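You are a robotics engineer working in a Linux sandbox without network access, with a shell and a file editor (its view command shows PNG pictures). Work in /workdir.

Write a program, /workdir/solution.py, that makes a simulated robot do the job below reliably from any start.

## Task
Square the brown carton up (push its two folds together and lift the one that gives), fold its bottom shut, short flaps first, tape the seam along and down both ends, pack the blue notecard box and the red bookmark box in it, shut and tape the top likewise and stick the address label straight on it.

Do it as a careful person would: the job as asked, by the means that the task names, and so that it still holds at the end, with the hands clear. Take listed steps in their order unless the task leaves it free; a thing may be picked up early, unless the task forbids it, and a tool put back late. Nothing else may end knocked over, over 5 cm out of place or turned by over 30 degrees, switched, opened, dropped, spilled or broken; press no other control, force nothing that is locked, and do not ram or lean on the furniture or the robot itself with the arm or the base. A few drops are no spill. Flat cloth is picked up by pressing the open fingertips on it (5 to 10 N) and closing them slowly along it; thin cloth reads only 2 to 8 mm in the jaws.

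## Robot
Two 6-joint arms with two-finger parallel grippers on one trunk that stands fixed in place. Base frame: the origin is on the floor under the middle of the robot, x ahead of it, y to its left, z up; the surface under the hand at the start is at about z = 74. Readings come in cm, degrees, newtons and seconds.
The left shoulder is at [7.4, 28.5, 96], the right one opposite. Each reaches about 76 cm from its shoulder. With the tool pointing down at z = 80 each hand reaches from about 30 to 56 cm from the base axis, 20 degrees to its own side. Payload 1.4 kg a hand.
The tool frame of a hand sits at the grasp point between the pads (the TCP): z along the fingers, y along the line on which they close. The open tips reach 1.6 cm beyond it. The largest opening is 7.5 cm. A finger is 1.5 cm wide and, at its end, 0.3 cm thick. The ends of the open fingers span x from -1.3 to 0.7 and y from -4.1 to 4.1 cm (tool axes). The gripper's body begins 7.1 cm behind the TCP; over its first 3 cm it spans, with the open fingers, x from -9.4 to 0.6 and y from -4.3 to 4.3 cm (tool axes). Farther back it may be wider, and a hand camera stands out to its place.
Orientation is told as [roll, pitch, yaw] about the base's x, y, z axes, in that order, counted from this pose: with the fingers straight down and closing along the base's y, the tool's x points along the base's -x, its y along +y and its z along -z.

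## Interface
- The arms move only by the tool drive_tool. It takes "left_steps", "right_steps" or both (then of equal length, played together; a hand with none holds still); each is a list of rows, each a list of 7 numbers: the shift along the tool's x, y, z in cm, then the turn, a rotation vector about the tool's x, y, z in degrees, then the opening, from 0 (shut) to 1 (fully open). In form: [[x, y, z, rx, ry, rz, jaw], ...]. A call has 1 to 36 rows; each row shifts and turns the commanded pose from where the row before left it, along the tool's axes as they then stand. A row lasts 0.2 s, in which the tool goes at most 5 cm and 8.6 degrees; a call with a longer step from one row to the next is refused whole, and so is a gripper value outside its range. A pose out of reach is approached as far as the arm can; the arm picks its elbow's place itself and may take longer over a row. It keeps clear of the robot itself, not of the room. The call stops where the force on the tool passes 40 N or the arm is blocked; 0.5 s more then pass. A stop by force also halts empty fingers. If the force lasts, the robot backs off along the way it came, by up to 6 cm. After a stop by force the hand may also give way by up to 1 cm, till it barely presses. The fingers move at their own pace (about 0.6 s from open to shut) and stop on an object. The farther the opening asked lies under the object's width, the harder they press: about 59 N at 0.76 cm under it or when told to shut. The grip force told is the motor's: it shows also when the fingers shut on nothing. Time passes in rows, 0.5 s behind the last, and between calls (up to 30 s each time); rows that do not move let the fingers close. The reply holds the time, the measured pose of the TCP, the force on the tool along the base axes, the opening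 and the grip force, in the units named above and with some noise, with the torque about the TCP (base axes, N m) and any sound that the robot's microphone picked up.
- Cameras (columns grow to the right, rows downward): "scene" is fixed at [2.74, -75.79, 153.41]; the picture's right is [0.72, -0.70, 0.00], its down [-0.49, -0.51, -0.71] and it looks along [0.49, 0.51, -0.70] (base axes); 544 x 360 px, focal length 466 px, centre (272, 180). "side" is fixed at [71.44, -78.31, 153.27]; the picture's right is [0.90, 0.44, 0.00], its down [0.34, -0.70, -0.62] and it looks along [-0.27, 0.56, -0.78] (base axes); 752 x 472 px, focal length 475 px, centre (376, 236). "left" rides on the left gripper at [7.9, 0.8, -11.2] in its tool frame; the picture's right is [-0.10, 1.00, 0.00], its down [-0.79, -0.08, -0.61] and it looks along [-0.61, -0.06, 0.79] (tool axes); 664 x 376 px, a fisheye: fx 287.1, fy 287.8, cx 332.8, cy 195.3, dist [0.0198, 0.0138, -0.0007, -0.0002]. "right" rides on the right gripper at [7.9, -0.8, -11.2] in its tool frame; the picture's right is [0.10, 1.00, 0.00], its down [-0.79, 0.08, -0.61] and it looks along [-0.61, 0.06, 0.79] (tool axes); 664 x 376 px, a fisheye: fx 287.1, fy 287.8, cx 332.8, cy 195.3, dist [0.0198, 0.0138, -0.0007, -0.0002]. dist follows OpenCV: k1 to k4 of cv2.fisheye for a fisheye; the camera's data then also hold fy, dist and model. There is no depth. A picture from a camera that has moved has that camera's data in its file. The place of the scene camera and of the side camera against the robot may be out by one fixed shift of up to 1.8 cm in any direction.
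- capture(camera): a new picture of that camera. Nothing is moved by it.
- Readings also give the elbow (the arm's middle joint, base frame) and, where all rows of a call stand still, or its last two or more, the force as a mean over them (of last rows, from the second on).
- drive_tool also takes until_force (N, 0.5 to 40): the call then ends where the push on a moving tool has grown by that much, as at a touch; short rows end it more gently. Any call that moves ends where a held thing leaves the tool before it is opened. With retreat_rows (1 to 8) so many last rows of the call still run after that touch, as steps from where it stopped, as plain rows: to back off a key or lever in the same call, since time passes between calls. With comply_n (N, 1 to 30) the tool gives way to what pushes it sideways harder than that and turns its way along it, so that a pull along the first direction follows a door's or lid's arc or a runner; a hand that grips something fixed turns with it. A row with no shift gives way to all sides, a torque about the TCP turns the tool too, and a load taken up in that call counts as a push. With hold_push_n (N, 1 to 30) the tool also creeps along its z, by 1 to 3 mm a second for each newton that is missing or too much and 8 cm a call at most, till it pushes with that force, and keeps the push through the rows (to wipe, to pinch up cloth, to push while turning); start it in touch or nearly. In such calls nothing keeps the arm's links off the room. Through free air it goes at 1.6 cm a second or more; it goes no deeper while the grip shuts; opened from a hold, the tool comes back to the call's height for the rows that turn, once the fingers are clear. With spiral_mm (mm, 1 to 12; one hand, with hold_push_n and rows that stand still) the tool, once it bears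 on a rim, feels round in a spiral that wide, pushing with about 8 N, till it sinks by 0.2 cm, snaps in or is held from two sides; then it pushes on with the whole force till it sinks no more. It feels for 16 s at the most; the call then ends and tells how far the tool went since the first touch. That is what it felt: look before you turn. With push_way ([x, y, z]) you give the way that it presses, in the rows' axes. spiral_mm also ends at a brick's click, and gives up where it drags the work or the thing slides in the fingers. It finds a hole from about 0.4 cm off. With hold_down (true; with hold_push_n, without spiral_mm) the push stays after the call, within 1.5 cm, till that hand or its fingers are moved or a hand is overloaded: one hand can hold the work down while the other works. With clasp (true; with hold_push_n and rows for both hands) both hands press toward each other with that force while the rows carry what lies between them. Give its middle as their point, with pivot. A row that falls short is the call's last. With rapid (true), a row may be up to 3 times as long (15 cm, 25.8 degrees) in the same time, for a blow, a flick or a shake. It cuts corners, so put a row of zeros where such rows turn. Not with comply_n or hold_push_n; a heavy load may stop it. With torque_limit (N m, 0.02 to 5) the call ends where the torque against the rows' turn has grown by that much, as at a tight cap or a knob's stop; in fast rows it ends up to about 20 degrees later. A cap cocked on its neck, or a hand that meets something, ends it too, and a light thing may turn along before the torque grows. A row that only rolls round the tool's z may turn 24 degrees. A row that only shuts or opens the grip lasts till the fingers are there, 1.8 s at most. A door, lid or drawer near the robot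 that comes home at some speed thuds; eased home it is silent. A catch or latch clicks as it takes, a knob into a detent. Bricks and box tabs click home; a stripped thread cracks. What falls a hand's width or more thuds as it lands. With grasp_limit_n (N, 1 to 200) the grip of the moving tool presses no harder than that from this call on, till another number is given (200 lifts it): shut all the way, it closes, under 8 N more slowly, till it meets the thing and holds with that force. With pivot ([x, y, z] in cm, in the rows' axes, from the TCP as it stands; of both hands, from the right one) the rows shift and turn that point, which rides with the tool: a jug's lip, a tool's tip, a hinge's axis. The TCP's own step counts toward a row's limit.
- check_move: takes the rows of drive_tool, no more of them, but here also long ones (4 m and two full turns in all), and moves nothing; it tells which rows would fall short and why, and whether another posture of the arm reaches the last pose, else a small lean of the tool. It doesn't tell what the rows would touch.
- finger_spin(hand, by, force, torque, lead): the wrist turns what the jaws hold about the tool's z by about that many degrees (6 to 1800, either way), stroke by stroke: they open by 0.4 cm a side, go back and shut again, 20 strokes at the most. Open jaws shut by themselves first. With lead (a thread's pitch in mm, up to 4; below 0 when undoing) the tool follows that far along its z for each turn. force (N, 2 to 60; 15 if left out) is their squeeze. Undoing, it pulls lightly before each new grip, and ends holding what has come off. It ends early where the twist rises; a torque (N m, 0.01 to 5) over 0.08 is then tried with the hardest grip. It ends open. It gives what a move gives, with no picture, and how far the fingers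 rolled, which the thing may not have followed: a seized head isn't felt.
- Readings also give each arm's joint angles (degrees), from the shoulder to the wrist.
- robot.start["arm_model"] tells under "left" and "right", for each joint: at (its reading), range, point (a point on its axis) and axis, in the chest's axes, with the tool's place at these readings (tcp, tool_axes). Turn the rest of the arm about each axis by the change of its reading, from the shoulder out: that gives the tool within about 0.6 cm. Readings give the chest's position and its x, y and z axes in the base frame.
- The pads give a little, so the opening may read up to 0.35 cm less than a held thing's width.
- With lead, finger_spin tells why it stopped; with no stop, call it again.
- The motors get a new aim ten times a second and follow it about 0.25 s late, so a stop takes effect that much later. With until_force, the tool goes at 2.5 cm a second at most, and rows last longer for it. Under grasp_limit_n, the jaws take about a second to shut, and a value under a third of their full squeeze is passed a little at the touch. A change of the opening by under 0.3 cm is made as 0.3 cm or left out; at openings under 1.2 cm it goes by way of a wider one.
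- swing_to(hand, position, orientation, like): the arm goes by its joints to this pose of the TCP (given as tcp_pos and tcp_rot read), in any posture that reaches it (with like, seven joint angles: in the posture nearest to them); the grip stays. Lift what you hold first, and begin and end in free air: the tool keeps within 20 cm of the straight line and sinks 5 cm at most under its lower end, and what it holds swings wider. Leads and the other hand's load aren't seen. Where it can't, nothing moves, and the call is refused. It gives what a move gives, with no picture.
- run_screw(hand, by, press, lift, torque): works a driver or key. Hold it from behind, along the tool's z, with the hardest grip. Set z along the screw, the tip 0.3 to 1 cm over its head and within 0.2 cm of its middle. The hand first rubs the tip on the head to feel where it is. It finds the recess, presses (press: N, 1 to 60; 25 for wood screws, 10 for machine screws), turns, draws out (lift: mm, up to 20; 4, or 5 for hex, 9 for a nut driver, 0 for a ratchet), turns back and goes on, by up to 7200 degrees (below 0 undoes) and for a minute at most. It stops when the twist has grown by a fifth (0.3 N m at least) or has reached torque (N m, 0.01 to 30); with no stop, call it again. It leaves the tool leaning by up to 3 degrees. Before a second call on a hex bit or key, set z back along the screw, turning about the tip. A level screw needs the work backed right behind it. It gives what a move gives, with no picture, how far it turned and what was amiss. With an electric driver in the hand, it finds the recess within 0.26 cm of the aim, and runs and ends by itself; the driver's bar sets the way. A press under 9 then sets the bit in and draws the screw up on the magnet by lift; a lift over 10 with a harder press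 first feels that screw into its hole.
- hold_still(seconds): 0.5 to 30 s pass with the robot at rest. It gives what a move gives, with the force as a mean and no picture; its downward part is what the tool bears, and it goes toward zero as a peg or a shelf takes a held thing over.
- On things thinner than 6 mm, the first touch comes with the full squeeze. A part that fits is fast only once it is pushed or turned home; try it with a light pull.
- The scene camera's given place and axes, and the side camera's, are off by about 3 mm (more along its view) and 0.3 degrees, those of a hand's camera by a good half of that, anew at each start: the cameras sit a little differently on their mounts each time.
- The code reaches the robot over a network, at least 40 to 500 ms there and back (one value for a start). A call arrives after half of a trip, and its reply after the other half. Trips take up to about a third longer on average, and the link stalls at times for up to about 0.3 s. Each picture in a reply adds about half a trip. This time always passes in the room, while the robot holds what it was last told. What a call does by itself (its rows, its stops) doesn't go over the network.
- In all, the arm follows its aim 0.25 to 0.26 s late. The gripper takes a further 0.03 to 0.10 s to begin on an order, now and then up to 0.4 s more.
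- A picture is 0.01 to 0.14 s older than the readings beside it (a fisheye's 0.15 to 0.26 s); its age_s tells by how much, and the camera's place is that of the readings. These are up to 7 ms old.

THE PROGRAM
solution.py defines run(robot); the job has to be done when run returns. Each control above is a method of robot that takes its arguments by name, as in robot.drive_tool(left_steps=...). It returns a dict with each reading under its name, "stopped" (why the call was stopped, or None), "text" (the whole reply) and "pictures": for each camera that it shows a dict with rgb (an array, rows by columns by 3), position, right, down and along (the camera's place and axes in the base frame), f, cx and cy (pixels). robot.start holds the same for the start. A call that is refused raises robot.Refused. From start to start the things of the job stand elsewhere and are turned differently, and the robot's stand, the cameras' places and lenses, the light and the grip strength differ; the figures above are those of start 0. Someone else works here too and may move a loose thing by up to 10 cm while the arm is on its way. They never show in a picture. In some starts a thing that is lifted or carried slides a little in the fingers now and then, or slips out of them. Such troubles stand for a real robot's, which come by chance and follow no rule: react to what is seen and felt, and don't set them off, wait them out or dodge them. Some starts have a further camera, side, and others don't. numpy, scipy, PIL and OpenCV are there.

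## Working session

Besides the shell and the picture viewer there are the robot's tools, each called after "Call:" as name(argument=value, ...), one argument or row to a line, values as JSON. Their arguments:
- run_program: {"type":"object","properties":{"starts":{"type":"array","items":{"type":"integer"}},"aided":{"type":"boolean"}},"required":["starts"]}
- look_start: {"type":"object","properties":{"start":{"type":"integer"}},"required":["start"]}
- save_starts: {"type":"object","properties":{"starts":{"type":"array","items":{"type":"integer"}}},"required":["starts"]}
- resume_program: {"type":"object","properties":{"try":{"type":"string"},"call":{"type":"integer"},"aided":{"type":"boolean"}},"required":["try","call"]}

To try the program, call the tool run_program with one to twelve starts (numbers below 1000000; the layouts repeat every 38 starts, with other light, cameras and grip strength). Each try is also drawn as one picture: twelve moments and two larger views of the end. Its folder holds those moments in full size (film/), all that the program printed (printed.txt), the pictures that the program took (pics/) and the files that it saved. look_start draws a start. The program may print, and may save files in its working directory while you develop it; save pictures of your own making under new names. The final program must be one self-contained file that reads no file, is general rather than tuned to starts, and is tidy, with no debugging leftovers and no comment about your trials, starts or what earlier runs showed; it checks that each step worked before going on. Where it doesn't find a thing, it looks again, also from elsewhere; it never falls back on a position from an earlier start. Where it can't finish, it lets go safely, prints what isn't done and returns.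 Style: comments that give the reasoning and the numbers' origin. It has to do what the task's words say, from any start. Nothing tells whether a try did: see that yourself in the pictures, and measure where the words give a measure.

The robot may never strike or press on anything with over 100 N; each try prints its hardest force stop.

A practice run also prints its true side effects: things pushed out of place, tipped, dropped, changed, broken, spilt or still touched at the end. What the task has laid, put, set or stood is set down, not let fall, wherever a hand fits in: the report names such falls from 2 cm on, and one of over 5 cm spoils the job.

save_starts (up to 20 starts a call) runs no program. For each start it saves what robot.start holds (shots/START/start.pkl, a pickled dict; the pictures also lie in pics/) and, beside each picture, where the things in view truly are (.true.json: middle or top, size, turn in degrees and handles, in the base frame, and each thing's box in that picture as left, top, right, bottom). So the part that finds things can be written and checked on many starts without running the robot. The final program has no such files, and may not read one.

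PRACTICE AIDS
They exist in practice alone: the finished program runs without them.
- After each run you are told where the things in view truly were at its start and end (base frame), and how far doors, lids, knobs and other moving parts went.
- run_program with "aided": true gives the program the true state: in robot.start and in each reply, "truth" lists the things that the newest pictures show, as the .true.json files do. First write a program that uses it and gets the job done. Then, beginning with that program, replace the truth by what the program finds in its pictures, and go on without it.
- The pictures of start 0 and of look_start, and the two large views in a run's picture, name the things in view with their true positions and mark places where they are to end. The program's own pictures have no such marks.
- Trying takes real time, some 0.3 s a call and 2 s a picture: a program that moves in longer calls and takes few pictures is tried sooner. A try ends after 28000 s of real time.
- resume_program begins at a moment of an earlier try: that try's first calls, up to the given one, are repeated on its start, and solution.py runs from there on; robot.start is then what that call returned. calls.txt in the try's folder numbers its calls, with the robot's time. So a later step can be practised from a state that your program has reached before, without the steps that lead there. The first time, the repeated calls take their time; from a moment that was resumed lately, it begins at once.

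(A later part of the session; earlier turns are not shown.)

```bash
cd /workdir && cat src/50_carry.py src/77_pack.py
```

```text
# ---------------------------------------------------------------- picking and placing

@dataclass
class Grip:
    """The TCP's pose in a thing's own frame, with the jaws' opening before and width after."""
    place: np.ndarray
    turn: np.ndarray
    opening: float
    width: float

    def aim(self, thing, jaw=0, force=(0, 0, 0), contact=(0, 0, 0)):
        return Aim(thing.place + thing.turn @ self.place, thing.turn @ self.turn, jaw, vec(force),
                   (vec(contact) - self.place) @ self.turn)

    def held(self, thing, tool):
        turn = tool.turn @ self.turn.T
        return replace(thing, place=tool.place - turn @ self.place, turn=turn)

    def showing(self, thing, tool):
        """The same grip, with the thing where it is seen to be."""
        return replace(self, place=(tool.place - thing.place) @ thing.turn, turn=thing.turn.T @ tool.turn)

    def load(self, thing):
        if thing.name == GUN.name:
            weight, centre, balls = GUN_WEIGHT, vec(3.25, 0, 0), GUN_BALLS
        else:
            x, y, radius = thing.size / 2 - (1, 1, 0)
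            weight, centre, balls = 0.6, np.zeros(3), vec(list(product((-x, x), (-y, 0, y), [0], [radius])))
        return Load(weight, (centre - self.place) @ self.turn,
                    np.c_[(balls[:, :3] - self.place) @ self.turn, balls[:, 3]])


def handle_grip(camera_side, tilt, back=6, lean=0):
    """Across the gun's handle, the fingers tilting towards the roll and leaning about the handle."""
    turn = turned(X * lean) @ axes(vec(sin(tilt), 0, -cos(tilt)), camera_side * X)
    return Grip(vec(-back, -1.7, -0.2), turn, *((0.8, 3.5) if abs(lean) == 90 else (0.7, 2.2)))


TAPING = handle_grip(1, 15)
# Upright and close to the roll is best; the other grips are for a gun that lies far off or has fallen.
FETCHING = [handle_grip(side, tilt, back, lean) for lean, back, tilt, side
            in product((0, 90, -90, 180, 20, -20, 35, -35), (6, 10), (20, -15, 45, -45), (-1, 1))]
# Across the roll's faces, from wherever neither handle nor roller is in the hand's way.
FETCHING += [Grip(ROLL + 4.4 * level(whence), axes(-level(whence), level(whence + side)), 1, 5.1)
             for whence, side in product((0, 30, 60, 90, 120, 150, 255, 285), (90, -90))]
GUN_WEIGHT = 4.3
GUN_BALLS = vec([(x, -1.7, 0, 1.8) for x in (-13.7, -10.7, -7.7, -4.7)]
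                + [(3.75 + 3 * cos(a), 0.85 + 3 * sin(a), z, 2.4) for a in range(0, 360, 60) for z in (-0.8, 0.8)]
                + [(13.3, -4.1, -1, 2.2), (13.3, -4.1, 1, 2.2), (10.3, -3.6, 0, 2.5), (-1.7, -2.6, 0, 2.5)])


def box_grips(thing, tilts=(0, 15, 30, 45)):
    """From above across the width, the fingertips 1.6 cm down its sides."""
    width, _, height = thing.size
    return [Grip(Z * height / 2, pointing(towards, tilt), (width + 1.9) / OPENING, width)
            for tilt in tilts for towards in (90, -90)]


def ease_of_grip(work, hand, thing, grip):
    aim = grip.aim(thing, grip.opening)
    balls, way = hand_balls(grip.opening), {hand: [aim, aim.lifted(9)]}
    if (aim.place[2] + balls[:, :3] @ aim.turn[2] - balls[:, 3]).min() < TABLE - 0.6:
        return -9
    # Fingers may pass close by a neighbour; 1.5 cm more keeps that from ruling the choice.
    room = work.ease(thing, **way) + 1.5
    return room if room < NO_ROOM else min(room, work.ease(*{**work.things, thing.name: thing}.values(), **way))


def pick(work, hand, name, plan):
    """Grip the thing as plan(thing) says. Returns the grip, with the thing not yet lifted."""
    arms = work.arms
    for _ in range(3):
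        thing = work.things[name]
        grip = plan(thing)
        over = grip.aim(thing, grip.opening).lifted(9)
        # Held as for taping, the camera would be past the roll, which it has to see.
        work.travel(**{hand: over.shifted(5 * thing.turn[:, 0] * (grip is TAPING))})
        found = work.find(thing, work.picture(hand, *work.eyes.fixed))
        if alike(found, thing, 2, 12):
            break
    else:
        raise Failed(f"the {name} does not stay where it was seen")
    if not alike(arms.aim[hand], over, 6, 5):
        # It took a look from all round to be sure of it.
        work.travel(**{hand: over})
    aim = grip.aim(found, grip.opening)
    arms.move(**{hand: aim.lifted(5)})
    arms.move(step=1.5, **{hand: aim})
    # Someone may have moved the thing while the hand came down. The hand now hides most of it.
    there = work.fit(found, work.picture(hand, *work.eyes.fixed), spread=(0.5, 0.5, 2), share=0.03)
    check(there and np.linalg.norm(there.place - found.place) < 1.2, f"the {name} has been moved")
    # The small boxes are light card: 14 N carries them and leaves them whole.
    width = arms.grip(hand, 0, grasp_limit_n=200 if name == GUN.name else 14)
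    check(abs(width - grip.width) < 0.7, f"the {hand} hand has missed the {name}")
    work.homes.setdefault(name, found)
    work.carried[hand], arms.load[hand] = (found, grip), grip.load(found)
    return grip


def seated(work, hand, thing, grip):
    """The grip as the cameras now show it: a thing may have slid or turned between the pads."""
    arms = work.arms
    arms.load[hand] = replace(arms.load[hand], balls=Load().balls)
    views, tool = work.picture(*HANDS, *work.eyes.fixed), arms.measured(hand)

    def slid(change):
        return grip.held(thing, Aim(tool.place + tool.turn @ (change * (1, 0, 1)), tool.turn @ turned(change * Y)))

    # The arm hides most of it. By chance alone a slide gains up to 60 points in such pictures, a turn 150.
    sights = work.sights(grip.held(thing, tool), views)
    fits = [(grip.held(thing, tool), 0)]
    fits += [(best_fit(sights, slid, vec(0.5, turn, 0.5)), chance) for turn, chance in ((0, 60), (4, 150))]
    grip = grip.showing(max(fits, key=lambda fit: score(sights, fit[0]) - fit[1])[0], tool)
    arms.load[hand] = grip.load(thing)
    return grip


def put(work, hand, thing, grip, opening=None):
    """Lower the thing from above its place and let go."""
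    arms = work.arms
    arms.move(step=1, **{hand: grip.aim(thing).shifted(-0.1 * Z)})
    check(abs(arms.width(hand) - grip.width) < 0.7, f"the {thing.name} is no longer in the {hand} hand")
    work.unload(hand)
    arms.move(**{hand: grip.aim(thing)})
    arms.grip(hand, opening or grip.opening, grasp_limit_n=200)
    arms.move(step=1.5, **{hand: arms.aim[hand].lifted(9)})
    work.note(thing)


# How high things are carried: just over the boxes.
LOW = 4


def skimming(work, hand, thing, grip, first, last):
    """Aims that take the held thing from one aim to another with its lowest point just over the table."""
    ends = [grip.held(thing, aim).place for aim in (first, last)]
    balls, way = grip.load(thing).balls, []
    # Turning joint by joint keeps the wrist within its range.
    turns = Posture(work.arms.mount[hand], np.linspace(*(work.arms.joints(hand, aim) for aim in (first, last)), 16)).turn
    for place, turn in zip(np.linspace(*ends, 16), turns):
        place = place + turn @ grip.turn.T @ grip.place
        way.append(Aim(vec(*place[:2], TABLE + LOW - (balls[:, :3] @ turn[2] - balls[:, 3]).min()), turn, 0))
    return way + [way[-1].towards(last, k) for k in (0.5, 1)]


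def carry(work, hand, name, way):
    """Go that way if it is free, and gently: what slips out then falls least far, and stays where it falls."""
    q = work.arms.joints(hand, way[1:])
    if slack(q).min() > 2 and work.arms.clearance(hand, q, work.boxes(name)).min() > 0.5:
        work.arms.move(step=2.2, turn=5.5, **{hand: way})
    else:
        work.travel(name, **{hand: way[-1]})


def shift(work, hand, name, places, grips):
    """Take the thing to the first of the places that suits, and return that place."""
    def plan(thing):
        nonlocal goal
        usable = [(grip, room) for grip in grips if (room := ease_of_grip(work, hand, thing, grip)) > NO_ROOM]
        # Pads that close askew to a thing's faces may twist it, so such grips come last.
        pairs = sorted(product(places, usable), key=lambda c: np.abs(c[1][0].turn[:, 1]).max() < 0.99)
        goal, (grip, _) = choose(f"move the {name}", pairs,
                                 lambda c: min(c[1][1], ease_of_grip(work, hand, c[0], c[1][0])), ample=1.5)
        return grip

    goal = None
    grip = pick(work, hand, name, plan)
    thing = work.things[name]
    work.arms.move(step=1, **{hand: grip.aim(thing).shifted(LOW * Z)})
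    carry(work, hand, name, skimming(work, hand, thing, grip, grip.aim(thing), grip.aim(goal).shifted(LOW * Z)))
    put(work, hand, goal, grip)
    return goal


def gun_places(work, yaws):
    """Free places for the gun to the right of the work."""
    places = (laid(GUN, work.edge + x, y, yaw) for yaw, y, x in product(yaws, range(-61, -42, 3), (15, 12, 18, 21)))
    return [place for place in places if work.gap_round(place, "carton") > 2]


def tilted(gun, edge, angle):
    """The lying gun tilted onto that edge of it, which is given as a direction in its own frame."""
    turn = gun.turn @ turned(cross(Z, edge) * angle)
    return replace(gun, turn=turn, place=vec(*gun.place[:2], TABLE - (GUN_BALLS[:, :3] @ turn[2] - GUN_BALLS[:, 3]).min()))


def gun_stages(work):
    """Postures in which the gun can be let go of on its way, each with the one that it then rests in.

    To be turned over it is stood on its roll and roller in between. Held by its faces it cannot be
    laid quite flat, and settles by itself as the fingers leave.
    """
    flats = [place for yaw in range(0, 360, 30) for place in gun_places(work, [yaw])[2::8]]
    stable = flats + [tilted(flat, *how) for how in ((level(39.5), 90), (Y, 180)) for flat in flats]
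    stable += [laid(work.things[GUN.name], *flat.place[:2], flat.yaw) for flat in flats]
    return [*zip(stable, stable),
            *((tilted(flat, edge, angle), flat) for angle, edge in product((25, 45), (Y, -Y)) for flat in flats)]


def next_places(work, goals, room):
    """Of the places that one grip can take the gun to, those from which the fewest more lead to a goal."""
    def grips_at(gun):
        reached = slack(work.arms.joints("right", [grip.aim(gun) for grip in FETCHING])) > 0
        return {k for k in np.flatnonzero(reached) if ease_of_grip(work, "right", gun, FETCHING[k]) > room}

    now, places, stages = grips_at(work.things[GUN.name]), goals, None
    while now and places:
        arriving = set().union(*map(grips_at, places))
        if arriving & now:
            return places
        stages = [(stage, grips_at(resting)) for stage, resting in gun_stages(work)] if stages is None else stages
        places = [stage for stage, leaving in stages if leaving & arriving]
        stages = [(stage, leaving) for stage, leaving in stages if not leaving & arriving]
    return []


def bring_gun(work, goals):
    """Bring the gun from however it lies to one of the goals, in stages where one grip will not do."""
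    for _ in range(6):
        if any(alike(work.things[GUN.name], goal, 2, 6) for goal in goals):
            return
        places = next_places(work, goals[:12], 0.7) or next_places(work, goals[:12], NO_ROOM)
        if shift(work, "right", GUN.name, places, FETCHING).turn[2, 2] < 0.99:
            work.look_for("right", GUN.name)
    raise Failed("the tape gun cannot be turned the right way")


def ready_places(work):
    """The wrist can roll far enough to take the gun for taping only if it lies turned to the left."""
    places = sorted(gun_places(work, (30, 38, 46)), key=lambda place: place.place[1])
    return [place for place in places if ease_of_grip(work, "right", place, TAPING) > 2.5]


def ready_gun(work):
    bring_gun(work, ready_places(work))


def clear_gun(work):
    """Lay the gun ready now if that takes it out of the way."""
    if any(place.place[1] < work.things[GUN.name].place[1] for place in ready_places(work)):
        ready_gun(work)


def return_gun(work):
    bring_gun(work, [work.homes[GUN.name]])


def box_grip(work, thing, tilts=(0,)):
    return roomiest(box_grips(thing, tilts), partial(ease_of_grip, work, "left", thing))


def make_handy(work, name):
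    """Move a box, where needed, to the left of the work and within reach of the upright left hand.

    One that the left hand can hardly take is first brought nearer by the right one.
    """
    def handiness(box):
        yield box.box().corners()[:, 1].min() - 9
        yield box_grip(work, box)[1]

    def rate(place):
        yield work.over_table(place.box().corners()) + 0.5
        yield work.gap_round(place) - 1
        yield from handiness(place) if hand == "left" else [box_grip(work, place, (0, 15, 30))[1]]
        yield roomiest(grips, partial(ease_of_grip, work, hand, place))[1] + 0.5

    rooms = [roomiest(box_grips(work.things[name]), partial(ease_of_grip, work, hand, work.things[name]))[1]
             for hand in HANDS]
    for hand in ("left",) if rooms[0] > min(1, rooms[1]) else ("right", "left"):
        thing = work.things[name]
        grips = [grip for grip in box_grips(thing) if ease_of_grip(work, hand, thing, grip) > 0]
        if (now := least(handiness(thing))) > 2:
            return
        spots = product(work.edge + np.arange(6, 26, 3), range(-8, 40, 3), thing.yaw + np.arange(-135, 181, 45))
        place, room = best_place(thing, spots, rate)
        if room > max(now + 0.8, 0):
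            shift(work, hand, name, [place], grips)
    check(box_grip(work, work.things[name])[1] > NO_ROOM, f"there is no room to take the {name}")


def clear_goods(work):
    # The one farther left goes first, as it may be in the other's way.
    for name in sorted((good.name for good in GOODS), key=lambda name: -work.things[name].place[1]):
        make_handy(work, name)


# ---------------------------------------------------------------- packing

def lowering(carton, thing):
    """The left hand's aims from above the flaps to the thing's place beside a long wall.

    From its body to its camera the hand is 19.8 cm long, with 20.6 between the short flaps. So the
    body goes in first, and moves up to its flap before the camera follows. High up, the fingers
    tilt away from the shoulder for reach; low down, they lean out to keep the body off the wall.
    """
    (d, n, _), (width, _, height) = carton.turn.T, thing.size
    side, away = n if thing.name == GOODS[0].name else -n, level(heading(carton.place - BELIEVED["left"].place))
    # The floor is two layers of card.
    place = vec(*carton.place[:2], TABLE + 2 * CARD + height + 0.4)
    return [Aim(place + up * Z + along * d + share * (5.8 - width / 2) * side,
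                turned(cross(tilt * away + 8 * share * side, Z)) @ axes(-Z, d), 0)
            for up, along, share, tilt in ((21, 0, 0, 25), (12, 1, 0, 15), (7, 1.2, 0.3, 5), (4.5, 1.2, 0.5, 0),
                                           (2.8, -0.8, 1, 0), (0, -0.8, 1, 0))]


def packing_place(work, also):
    """A place for the open carton at which it can be packed and its short flaps taken."""
    def rate(carton):
        # On its shut bottom it stands firmly even 3 cm over the table's edge.
        yield work.over_table(carton.box().corners()) + 4
        yield work.gap_round(carton)
        for good in GOODS:
            yield work.ease(without=["carton"], left=lowering(carton, good))
            yield box_grip(work.supposing(carton), work.things[good.name])[1] + 1
        yield from (short_style(work, hand, carton, carton)[1] + 1 for hand in HANDS)
        yield from also(carton)

    spots = product(work.edge + np.arange(5, 24, 2), range(-16, 10, 2), (100, 112, 88))
    return choose_place("pack the carton", standing_carton((38, -6), 100, False), spots, rate)


def lies_inside(work, good):
    """Whether a look from above shows the box's colour over half of its own area of the carton's floor."""
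    carton = work.carton
    floor = np.stack(np.broadcast_arrays(*np.ix_(np.arange(-10, 10, 0.25), np.arange(-6.7, 6.7, 0.25)), -2), axis=-1)
    for hand in HANDS:
        for view in work.look_at(hand, carton.place, 32, tilts=(0, 10)):
            colours, free = view.sample(carton.place + floor @ carton.turn.T)
            if (free * (colour_classes(colours, view)[good.material] > 0.8)).sum() / 16 > 0.25 * good.size[:2].prod():
                return True
    return False


def put_in(work, good):
    arms, name = work.arms, good.name
    if box_grip(work, work.things[name])[1] < 0:
        make_handy(work, name)
    grip = pick(work, "left", name, lambda thing: box_grip(work, thing)[0])
    thing, way = work.things[name], lowering(work.carton, good)
    arms.move(step=1, left=grip.aim(thing).shifted(5 * Z))
    work.travel(name, left=way[0])
    with suppress(Slipped):
        # The joints' friction, 2.5 N here, would else leave the box hanging.
        arms.move(step=1.2, left=[*way, replace(way[-1], force=-2.5 * Z)])
    height = arms.measured("left").place[2]
    stuck = height > way[-1].place[2] + 1.2 and abs(arms.width("left") - grip.width) < 0.7
    if not stuck:
        work.unload("left")
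        work.note(laid(thing, *work.carton.place[:2], thing.yaw))
        arms.grip("left", (grip.width + 0.8) / OPENING, grasp_limit_n=200)
    arms.move(step=1.5, left=[replace(aim, jaw=None) for aim in way[:0:-1] if aim.place[2] > height - 1.3]
              + [replace(way[0], jaw=None)])
    check(not stuck, f"the {name} does not go down into the carton")


def pack(work, good):
    # A box that has slipped from the fingers over the carton lies in it already.
    if work.carton.box().distance(work.things[good.name].place) > 2:
        put_in(work, good)
    if not lies_inside(work, good):
        work.look_for("left", good.name)
        raise Failed(f"the {good.name} is not in the carton")
    del work.things[good.name]
```

```bash
cd /workdir && sed -n 1,175p src/30_shapes.py
```

```text
# ---------------------------------------------------------------- shapes in pictures

def above(value, edge, soft=0.04):
    return np.clip((value - edge) / (2 * soft) + 0.5, 0, 1)


def colour_classes(colours, view):
    """How well each pixel fits each material, from 0 to 1.

    The table is neutral grey, so its colour in the same picture takes out the lamp and the camera.
    The edges lie midway between the materials' log colour ratios.
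    """
    tint, light = tint_and_light(colours)
    tint, light = tint - view.table_tint, light - view.table_light
    # An overexposed channel may be brighter than it reads, so it never counts as the darker one.
    dim = 9.0 * (colours < 250)
    redder, yellower = (np.clip(tint[..., k] - tint[..., k + 1], -dim[..., k], dim[..., k + 1]) for k in (0, 1))
    red = above(redder, 0.25, 0.08) * above(0.55 * redder, yellower)
    card = above(yellower, 0.15) * above(yellower, 0.9 * redder)
    roll = above(yellower, 0.45, 0.1)
    blue = above(-redder - yellower, 0.2, 0.06)
    white = above(light, 0.45, 0.1) * above(0.14, np.abs(yellower)) * above(0.3, np.abs(redder))
    pale = above(light, 0.4, 0.1) * above(yellower, -0.14) * above(redder, -0.15)
    # Glare turns any material pale or white, and the small boxes have white in their print.
    return {"card": np.maximum(card, 0.5 * white), "gun": np.max([red, roll, 0.7 * pale], axis=0), "white": white,
            "blue": np.maximum(blue, 0.75 * white), "red": np.maximum(red, 0.75 * white), "pure red": red}


def silhouette(size, pixels, parts):
    """A mask of the convex parts, whose corners fall on those pixels."""
    mask, pixels, first = np.zeros(size, np.uint8), (16 * pixels).astype(np.int32), 0
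    for part in parts:
        corners, first = pixels[first:first + len(part)], first + len(part)
        if len(part) > 4:
            cv2.fillConvexPoly(mask, cv2.convexHull(corners), 1, cv2.LINE_8, 4)
        elif cv2.contourArea(corners, oriented=True) < 0:
            # Four corners stand for a plate of bare metal, which from its outer side hides the rest.
            cv2.fillConvexPoly(mask, corners, 0, cv2.LINE_8, 4)
    return mask


class Sight:
    """What one picture says about a thing: a cut-out around it, each pixel for it or against it."""

    def __init__(self, view, centre, radius, material, table, others=()):
        ray = centre - view.place
        far = np.linalg.norm(ray)
        slope = min(1.4, radius / np.sqrt(max(far ** 2 - radius ** 2, 1)))
        self.place, self.turn = view.place, axes(ray, view.turn[:, 0] + 1e-3)
        self.focal = min(1.3 * view.focal[0], 130 / slope)
        self.half = int(self.focal * slope)
        steps = np.arange(-self.half, self.half + 1) / self.focal
        self.rays = np.stack(np.broadcast_arrays(steps, steps[:, None], 1), axis=-1) @ self.turn.T
        self.colours, free = view.sample(self.place + self.rays)
        for other in others:
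            free &= self.cover(other.parts()) == 0
        classes = colour_classes(self.colours, view)
        votes = 2 * classes[material] - 1
        # Beyond the table the room may have any dull colour, so there only pure red proves a match.
        behind = self.place + self.rays * (TABLE - self.place[2]) / np.minimum(self.rays[..., 2:], -1e-3)
        votes = np.where((table.distance(behind) < 0.1) | (classes["pure red"] > 0.9), votes, np.minimum(votes, 0))
        self.votes = (votes * free).astype(np.float32)
        # A pixel's area at the thing, with the sharper picture counting for more.
        self.weight = far / self.focal

    def cover(self, parts):
        p = (np.concatenate(parts) - self.place) @ self.turn
        return silhouette(self.rays.shape[:2], self.half + self.focal * p[:, :2] / np.maximum(p[:, 2:], 1), parts)

    def score(self, parts):
        return self.weight * float(np.vdot(self.votes, self.cover(parts)))


def score(sights, thing):
    parts = thing.parts()
    return sum(sight.score(parts) for sight in sights)


def agreement(sights, parts):
    """From -1 to 1, how far the pixels inside the outline show the thing, and the share seen at all."""
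    masks = [sight.cover(parts) for sight in sights]
    seen = sum(s.weight * np.abs(s.votes[m > 0]).sum() for s, m in zip(sights, masks))
    whole = sum(s.weight * m.sum() for s, m in zip(sights, masks))
    return sum(sight.score(parts) for sight in sights) / (seen + 1), seen / (whole + 1)


def best_fit(sights, shape, spread):
    """The changes to a shape, expected to be about as large as spread, that suit the pictures best.

    An evolution strategy: try a cloud of changes, then move and reshape the cloud towards the best.
    """
    random, size = np.random.default_rng(0), len(spread)
    middle, cloud = np.zeros(size), np.eye(size)
    for _ in range(14 + 2 * size):
        tries = random.multivariate_normal(middle, cloud, 16 + 4 * size)
        scores = [score(sights, shape(one * spread)) - 0.5 * one @ one for one in tries]
        best = tries[np.argsort(scores)[-4 - size:]] - middle
        middle, cloud = middle + best.mean(axis=0), 0.4 * cloud + 0.6 * best.T @ best / len(best)
    return shape(middle * spread)


def block(x, y, z):
    """The corners of a block between those limits."""
    return vec([(a, b, c) for a in x for b in y for c in z])


def drum(x, y, z, radius):
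    return vec([(x + radius * cos(a), y + radius * sin(a), c) for a in range(0, 360, 20) for c in z])


@dataclass
class Thing:
    """A rigid thing: its outline as convex parts, and the box around it, in its own frame."""
    name: str
    material: str
    size: np.ndarray
    outline: list
    place: np.ndarray = field(default_factory=lambda: np.zeros(3))
    turn: np.ndarray = field(default_factory=lambda: np.eye(3))

    def parts(self):
        return [self.place + part @ self.turn.T for part in self.outline]

    def box(self):
        return Box(self.place, self.turn, self.size / 2)

    def slid(self, change):
        return replace(self, place=self.place + (*change[:2], 0), turn=turned(Z * change[2]) @ self.turn)

    def tumbled(self, change):
        return replace(self, place=self.place + change[:3], turn=turned(change[3:]) @ self.turn)

    @property
    def yaw(self):
        return heading(self.turn[:, 0])


def brick(name, material, size, height=None):
    size = vec(size)
    return Thing(name, material, size, [block(*np.outer(size, (-0.5, 0.5)))],
                 Z * (TABLE + (height or size[2] / 2)))


def lidded(name, material, size):
    """A box of which only the lid, the upper three fifths, is coloured."""
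    x, y, z = np.outer(size, (-0.5, 0.5))
    return replace(brick(name, material, size), outline=[block(x, y, z * (0.2, 1))])


def plan_votes(views, material, height, table):
    """On a 1 cm grid at that height: how far the pictures agree that the material is there."""
    grid = PLAN[::PER_CM, ::PER_CM] * (1, 1, 0) + Z * height
    total, count = np.zeros(grid.shape[:2]), np.zeros(grid.shape[:2])
    for view in views:
        colours, free = view.sample(grid)
        rays = grid - view.place
        weight = free * np.maximum(-rays[..., 2] / np.linalg.norm(rays, axis=-1) - 0.3, 0)
        total += weight * (2 * colour_classes(colours, view)[material] - 1)
        count += weight
    votes = (total / (count + 0.05)).astype(np.float32)
    return grid, np.where(table.distance(PLAN[::PER_CM, ::PER_CM]) < 0.1, votes, np.minimum(votes, 0))


def search_plan(views, thing, table, others=()):
    """The place and turn, to about 1 cm and 5 degrees, at which the thing's plan fits best."""
    grid, votes = plan_votes(views, thing.material, thing.place[2], table)
    for parts in (other.parts() for other in others):
        votes[silhouette(votes.shape, np.concatenate(parts)[:, 1::-1] - grid[0, 0, 1::-1], parts) > 0] = -0.5
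    half = int(np.linalg.norm((np.concatenate(thing.parts()) - thing.place)[:, :2], axis=1).max()) + 3
    best = (-np.inf, None)
    for yaw in range(0, 360, 6):
        parts = thing.slid((0, 0, yaw)).parts()
        inside = silhouette((2 * half + 1,) * 2, (np.concatenate(parts) - thing.place)[:, 1::-1] + half, parts)
        # The rim around it must not be of the same colour, or any larger patch would do.
```

```bash
cd /workdir && cat src/75_turn.py && cat dev/all.sh && cat x/full.py && cat dev/ed.py
```

```text
# ---------------------------------------------------------------- turning the carton over

# Ways to set a hand against an end wall: its slant off the wall's normal, the side that it comes
# from (0: the shut end, 90: the near long wall), and its roll. In all, the idle finger clears the carton.
CLASPS = [(*way, roll) for way in ((40, 60), (40, 75), (40, 45), (50, 60), (50, 75), (30, 60), (30, 75), (30, 45),
                                   (30, 20), (30, 0), (40, 0)) for roll in (90, 270)]
# The wrists follow the tipping carton only this far. The table then turns it on between the pads.
FOLLOWED = 60


def clasping(carton, hand, style, force=0.0, off=0.0):
    """Only the pads have much friction, so the open jaws straddle the corner and one pad's edge presses."""
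    (slant, around, roll), (d, n, u) = style, carton.turn.T
    around += max(0, np.degrees(np.arccos(min(1, u[2]))) - FOLLOWED)
    out, whence = d if hand == "left" else -d, u * cos(around) + n * sin(around)
    turn = axes(-out * cos(slant) - whence * sin(slant), whence) @ turned(Z * roll)
    pad = -np.sign(whence @ turn[:, 1]) * OPENING / 2 * Y
    point = carton.place + 4 * n + out * ((LENGTH + CARD) / 2 + off)
    return replace(tips_at(point - turn @ pad, turn, 1, -force * out), contact=TIP + pad)


def at_foot(tube, hand, style, force=0.0, off=0.0):
    """Shut fingertips low against a short wall, clear of it if it overhangs, and of the table, on which they would jam."""
    (slant, roll), side = style, 1 if hand == "left" else -1
    out, tilt = side * level(tube.yaw), 38 + max(0, side * (tube.corner - 90))
    point = tube.walls()[0][3] + out * (LENGTH / 2 + off) + 1.5 * Z
    return tips_at(point, pointing(heading(-out) + slant, tilt, roll), 0, -force * out)


def clasp_style(work, hand, poses):
    """The best way for that hand to press on the carton, as a function like the two above, and the room left."""
    def rate(style):
        way = [style(pose) for pose in poses]
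        ends = [style(pose, off=2.5) for pose in (poses[0], poses[-1])]
        return min(work.ease(without=["carton"], **{hand: way + ends}), work.ease(poses[0], **{hand: way[0]}))

    # Unless an end is shut, a squeeze anywhere but at the foot would shear the lying tube.
    firm = max(*poses[0].upper, *poses[0].lower) > 80
    pressing, styles = (clasping, CLASPS) if firm else (at_foot, [(0, 90), (0, -90), (-25, 90), (25, -90)])
    return roomiest((partial(pressing, hand=hand, style=style) for style in styles), rate)


def rooms_to_clasp(work, poses):
    yield work.passage(poses)
    for hand in HANDS[::-1]:
        yield clasp_style(work, hand, poses)[1]


def clasp(work, poses):
    """Take the carton between both hands through the poses."""
    arms, styles = work.arms, {hand: clasp_style(work, hand, poses)[0] for hand in HANDS}

    def both(carton, force=0.0, off=0.0):
        return {hand: styles[hand](carton, force=force, off=off) for hand in HANDS}

    work.travel(**both(poses[0], 0, 2.5))
    # It weighs 1 N; 8 N gives friction to spare and leaves the walls flat.
    arms.move(step=1, **together([both(poses[0], force) for force in (0, 8)]))
    arms.move(step=1, turn=3, **together([both(pose, 8) for pose in poses]))
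    arms.move(step=1, **together([both(poses[-1]), both(poses[-1], 0, 2.5)]))
    work.note(poses[-1])


def laying(standing):
    """The carton on its way from standing on its open flaps to lying with them towards the robot.

    It is turned in the air, set on the far flap's edge, and laid over that edge.
    """
    way = [standing]
    for angle, away, clear in ((0, 0, 1.5), (15, 0, 1.5), (30, -1, 1.5), (45, -2, 1.5), (FOLLOWED, -3, 0.5),
                               (70, -1, 0), (80, 1, 0), (90, 3, -0.2)):
        pose = tipped(standing.place + away * level(standing.yaw - 90), standing.yaw, angle - 90, 90)
        way.append(replace(pose, upper=SHUT,
                           place=pose.place + (TABLE + clear - np.concatenate(replace(pose, upper=SHUT).parts())[:, 2].min()) * Z))
    return way


def slide(work, what, spots, rate):
    """Slide the carton between both hands to the nearest of the spots that suits."""
    def rooms_at(place):
        yield work.over_table(place.box().corners()) + 3
        yield work.gap_round(place) + 1
        yield from rate(place)
        yield from (room + 0.5 for room in rooms_to_clasp(work, sliding(work.carton, place)))

    clasp(work, sliding(work.carton, choose_place(what, work.carton, spots, rooms_at)))
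    work.inspect()


def lay_down(work):
    """Slide the carton to where both hands can tip it over and one can then raise it, and tip it."""
    def rate(standing):
        way = laying(standing)
        yield from rooms_to_clasp(work, way)
        yield room_to_pinch(work, way[-1])

    for enough in (1.5, 0.5):
        if least(rate(work.carton)) < enough:
            slide(work, "tip the carton over", product(work.edge + np.arange(9, 28, 3), range(-22, 0, 4), (95, 85, 105)), rate)
    standing = work.carton
    clasp(work, laying(standing))
    check(work.inspect(otherwise=[standing]).turn[2, 1] > 0.9, "the carton has not tipped over")
cd /workdir
python3 -u dev/mock.py $(seq 0 2 37) > /tmp/m0.txt & python3 -u dev/mock.py $(seq 1 2 37) > /tmp/m1.txt; wait
sort -n /tmp/m0.txt /tmp/m1.txt | sed -E 's/ [0-9]+r [0-9]+p//; s/take the @[-0-9,]+=0.4#5\/[0-9]+s/LS/' | awk 'NF>4' | cut -c1-300
NOSIDE=(23,25,27,30,34,36)
def run(robot): job(robot)
import glob
def _f(f): return glob.glob(f'/workdir/src/{f}*.py')[0] if f[:2].isdigit() else f
def sub(f,a,b,n=1):
    f=_f(f); s=open(f).read(); assert a in s,(f,a); open(f,'w').write(s.replace(a,b,n))
def cut(f,a,b,new):
    """replace from the text a up to (not including) the text b (None: the end)"""
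    f=_f(f); s=open(f).read(); i=s.index(a); j=len(s) if b is None else s.index(b,i); open(f,'w').write(s[:i]+new+s[j:])
```

```bash
cd /workdir && sed -n 175,290p src/30_shapes.py; grep -n "ease(" src/*.py | wc -l; grep -n "AJAR" src/*.py
```

```text
        # The rim around it must not be of the same colour, or any larger patch would do.
        rim = cv2.dilate(inside, np.ones((5, 5), np.uint8)) - inside
        fit = cv2.filter2D(votes, -1, inside / inside.sum() - 0.5 * rim / rim.sum(),
                           borderType=cv2.BORDER_CONSTANT)
        at = np.unravel_index(fit.argmax(), fit.shape)
        if fit[at] > best[0]:
            best = (fit[at], thing.slid((*(grid[at] - thing.place)[:2], yaw)))
    return best[1]


# ---------------------------------------------------------------- the things of the job

# Sizes are those of the things themselves. The carton: between the middles of its walls.
LENGTH, WIDTH, HEIGHT, CARD = 21.0, 14.4, 9.6, 0.35
# Per wall (two short, two long): its flaps' creases from mid-height, their length and width.
CREASE, FLAP, FLAP_WIDTH = vec(4.4, 4.4, 4.8, 4.8), vec(7.2, 7.2, 7.4, 7.4), vec(13.4, 13.4, 20.4, 20.4)


@dataclass
class Carton:
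    """The axes run along the long walls, across them, and through the tube to its upper end.

    Walls and flaps are counted: short at +x, short at -x, long at +y, long at -y.
    A flap is at 0 degrees in line with its wall and at 90 when shut.
    """
    place: np.ndarray
    turn: np.ndarray
    corner: float = 90.0
    upper: np.ndarray = field(default_factory=lambda: np.zeros(4))
    lower: np.ndarray = field(default_factory=lambda: np.zeros(4))
    name = "carton"
    material = "card"

    def walls(self):
        """Each wall's middle, the direction along it and its inward normal."""
        d, n, _ = self.turn.T
        short, out = n * sin(self.corner) - d * cos(self.corner), d * sin(self.corner) + n * cos(self.corner)
        middles = self.place + vec(d * LENGTH, -d * LENGTH, short * WIDTH, -short * WIDTH) / 2
        return middles, vec(short, short, d, d), vec(-out, out, -n, n)

    def parts(self):
        middles, along, inward = self.walls()
        u = self.turn[:, 2]
        plates = [(middles, along * vec(WIDTH, WIDTH, LENGTH, LENGTH)[:, None], CREASE[:, None] * 2 * u, inward)]
        for end, angles in ((u, self.upper[:, None]), (-u, self.lower[:, None])):
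            reach = (end * cos(angles) + inward * sin(angles)) * FLAP[:, None]
            plates.append((middles + CREASE[:, None] * end + reach / 2, along * FLAP_WIDTH[:, None], reach,
                           inward * cos(angles) - end * sin(angles)))
        signs = block((-0.5, 0.5), (-0.5, 0.5), (-CARD / 2, CARD / 2))
        return [part for centres, *edges in plates for part in centres[:, None] + signs @ np.stack(edges, axis=1)]

    def hinge(self, k):
        """The middle of an upper flap's crease, and the way in which it folds."""
        middles, _, inward = self.walls()
        return middles[k] + CREASE[k] * self.turn[:, 2], inward[k]

    def box(self):
        return self.bounds

    @cached_property
    def bounds(self):
        corners = (np.concatenate(self.parts()) - self.place) @ self.turn
        low, high = corners.min(axis=0), corners.max(axis=0)
        return Box(self.place + self.turn @ (low + high) / 2, self.turn, (high - low) / 2)

    def slid(self, change):
        return replace(self, place=self.place + (*change[:2], 0), turn=turned(Z * change[2]) @ self.turn)

    def bent(self, change):
        """Slid, with its corner angle changed, and the upper flaps if the change goes on."""
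        corner = self.corner + change[3]
        rise = self.turn[2, 1] * WIDTH / 2 * (sin(corner) - sin(self.corner))
        return replace(self, place=self.place + rise * Z, corner=corner,
                       upper=self.upper + (change[4:] if len(change) > 4 else 0)).slid(change)

    @property
    def yaw(self):
        return heading(self.turn[:, 0])


def lying_carton(place, yaw, corner):
    """The tube on one of its long walls."""
    d = level(yaw)
    return Carton(vec(*place[:2], TABLE + CARD / 2 + WIDTH / 2 * sin(corner)), np.c_[d, Z, cross(d, Z)], corner)


def standing_carton(place, yaw, on_flaps):
    """The tube on end: on its open flaps, or on its shut bottom."""
    if on_flaps:
        return Carton(vec(*place[:2], TABLE + CREASE[2] + FLAP[2]), turned(Z * yaw))
    return Carton(vec(*place[:2], TABLE + CREASE[2] + CARD / 2), turned(Z * yaw), lower=SHUT)


SHUT = np.full(4, 90.0)
# Two layers of card with a little air between them.
FLAT = 3.5
GOODS = (lidded("blue notecard box", "blue", (5.4, 9.6, 3.2)), lidded("red bookmark box", "red", (4.6, 12, 2.6)))
# To the arms the label is thick, or it would slip between the balls that stand for a hand.
LABEL = replace(brick("label", "white", (6.4, 9.6, 0.02), height=7.5), size=vec(6.4, 9.6, 2.4))
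FEEDER = brick("label feeder", None, (12, 11.8, 7.5))
# The leaflet leans back on a stand; its white lower margin is what is looked for.
LEAFLET_FOOT = brick("leaflet", "white", (1.5, 42, 1.5))
ROLL = vec(3.75, 0.85, 0)
# The roll, the handle, the tape on its way to the roller, and the plate that carries them.
GUN = Thing("tape gun", "gun", vec(30.7, 12.5, 5.8),
            [drum(*ROLL[:2], (-2.35, 2.45), 5.4), block((-15.25, -3), (-2.8, -0.6), (-1.75, 1.75)),
             vec([(*xy, z) for xy in ((8.6, 3.2), (13.3, -5.7), (13.6, -5.6)) for z in (-2.35, 2.45)]),
             vec((-4, 2.7, -2.8), (7.5, 2.7, -2.8), (12, -3.7, -2.8), (-4, -3, -2.8))], Z * (TABLE + 2.9))
# What the roll looks like from above, however the gun lies: at least this patch.
ANY_ROLL = Thing(GUN.name, "gun", vec(9, 9, 2), [drum(0, 0, (-1, 1), 4.5)], Z * (TABLE + 4.3))
23
src/65_flaps.py:161:AJAR = vec(86, 86, 45, 45)
src/90_job.py:117:    folded = [replace(work.carton, upper=AJAR * (1, 1, *which)) for which in ((1, 1), (1, 0), (0, 1))]
src/90_job.py:130:            work.note(replace(work.carton, upper=AJAR))
```

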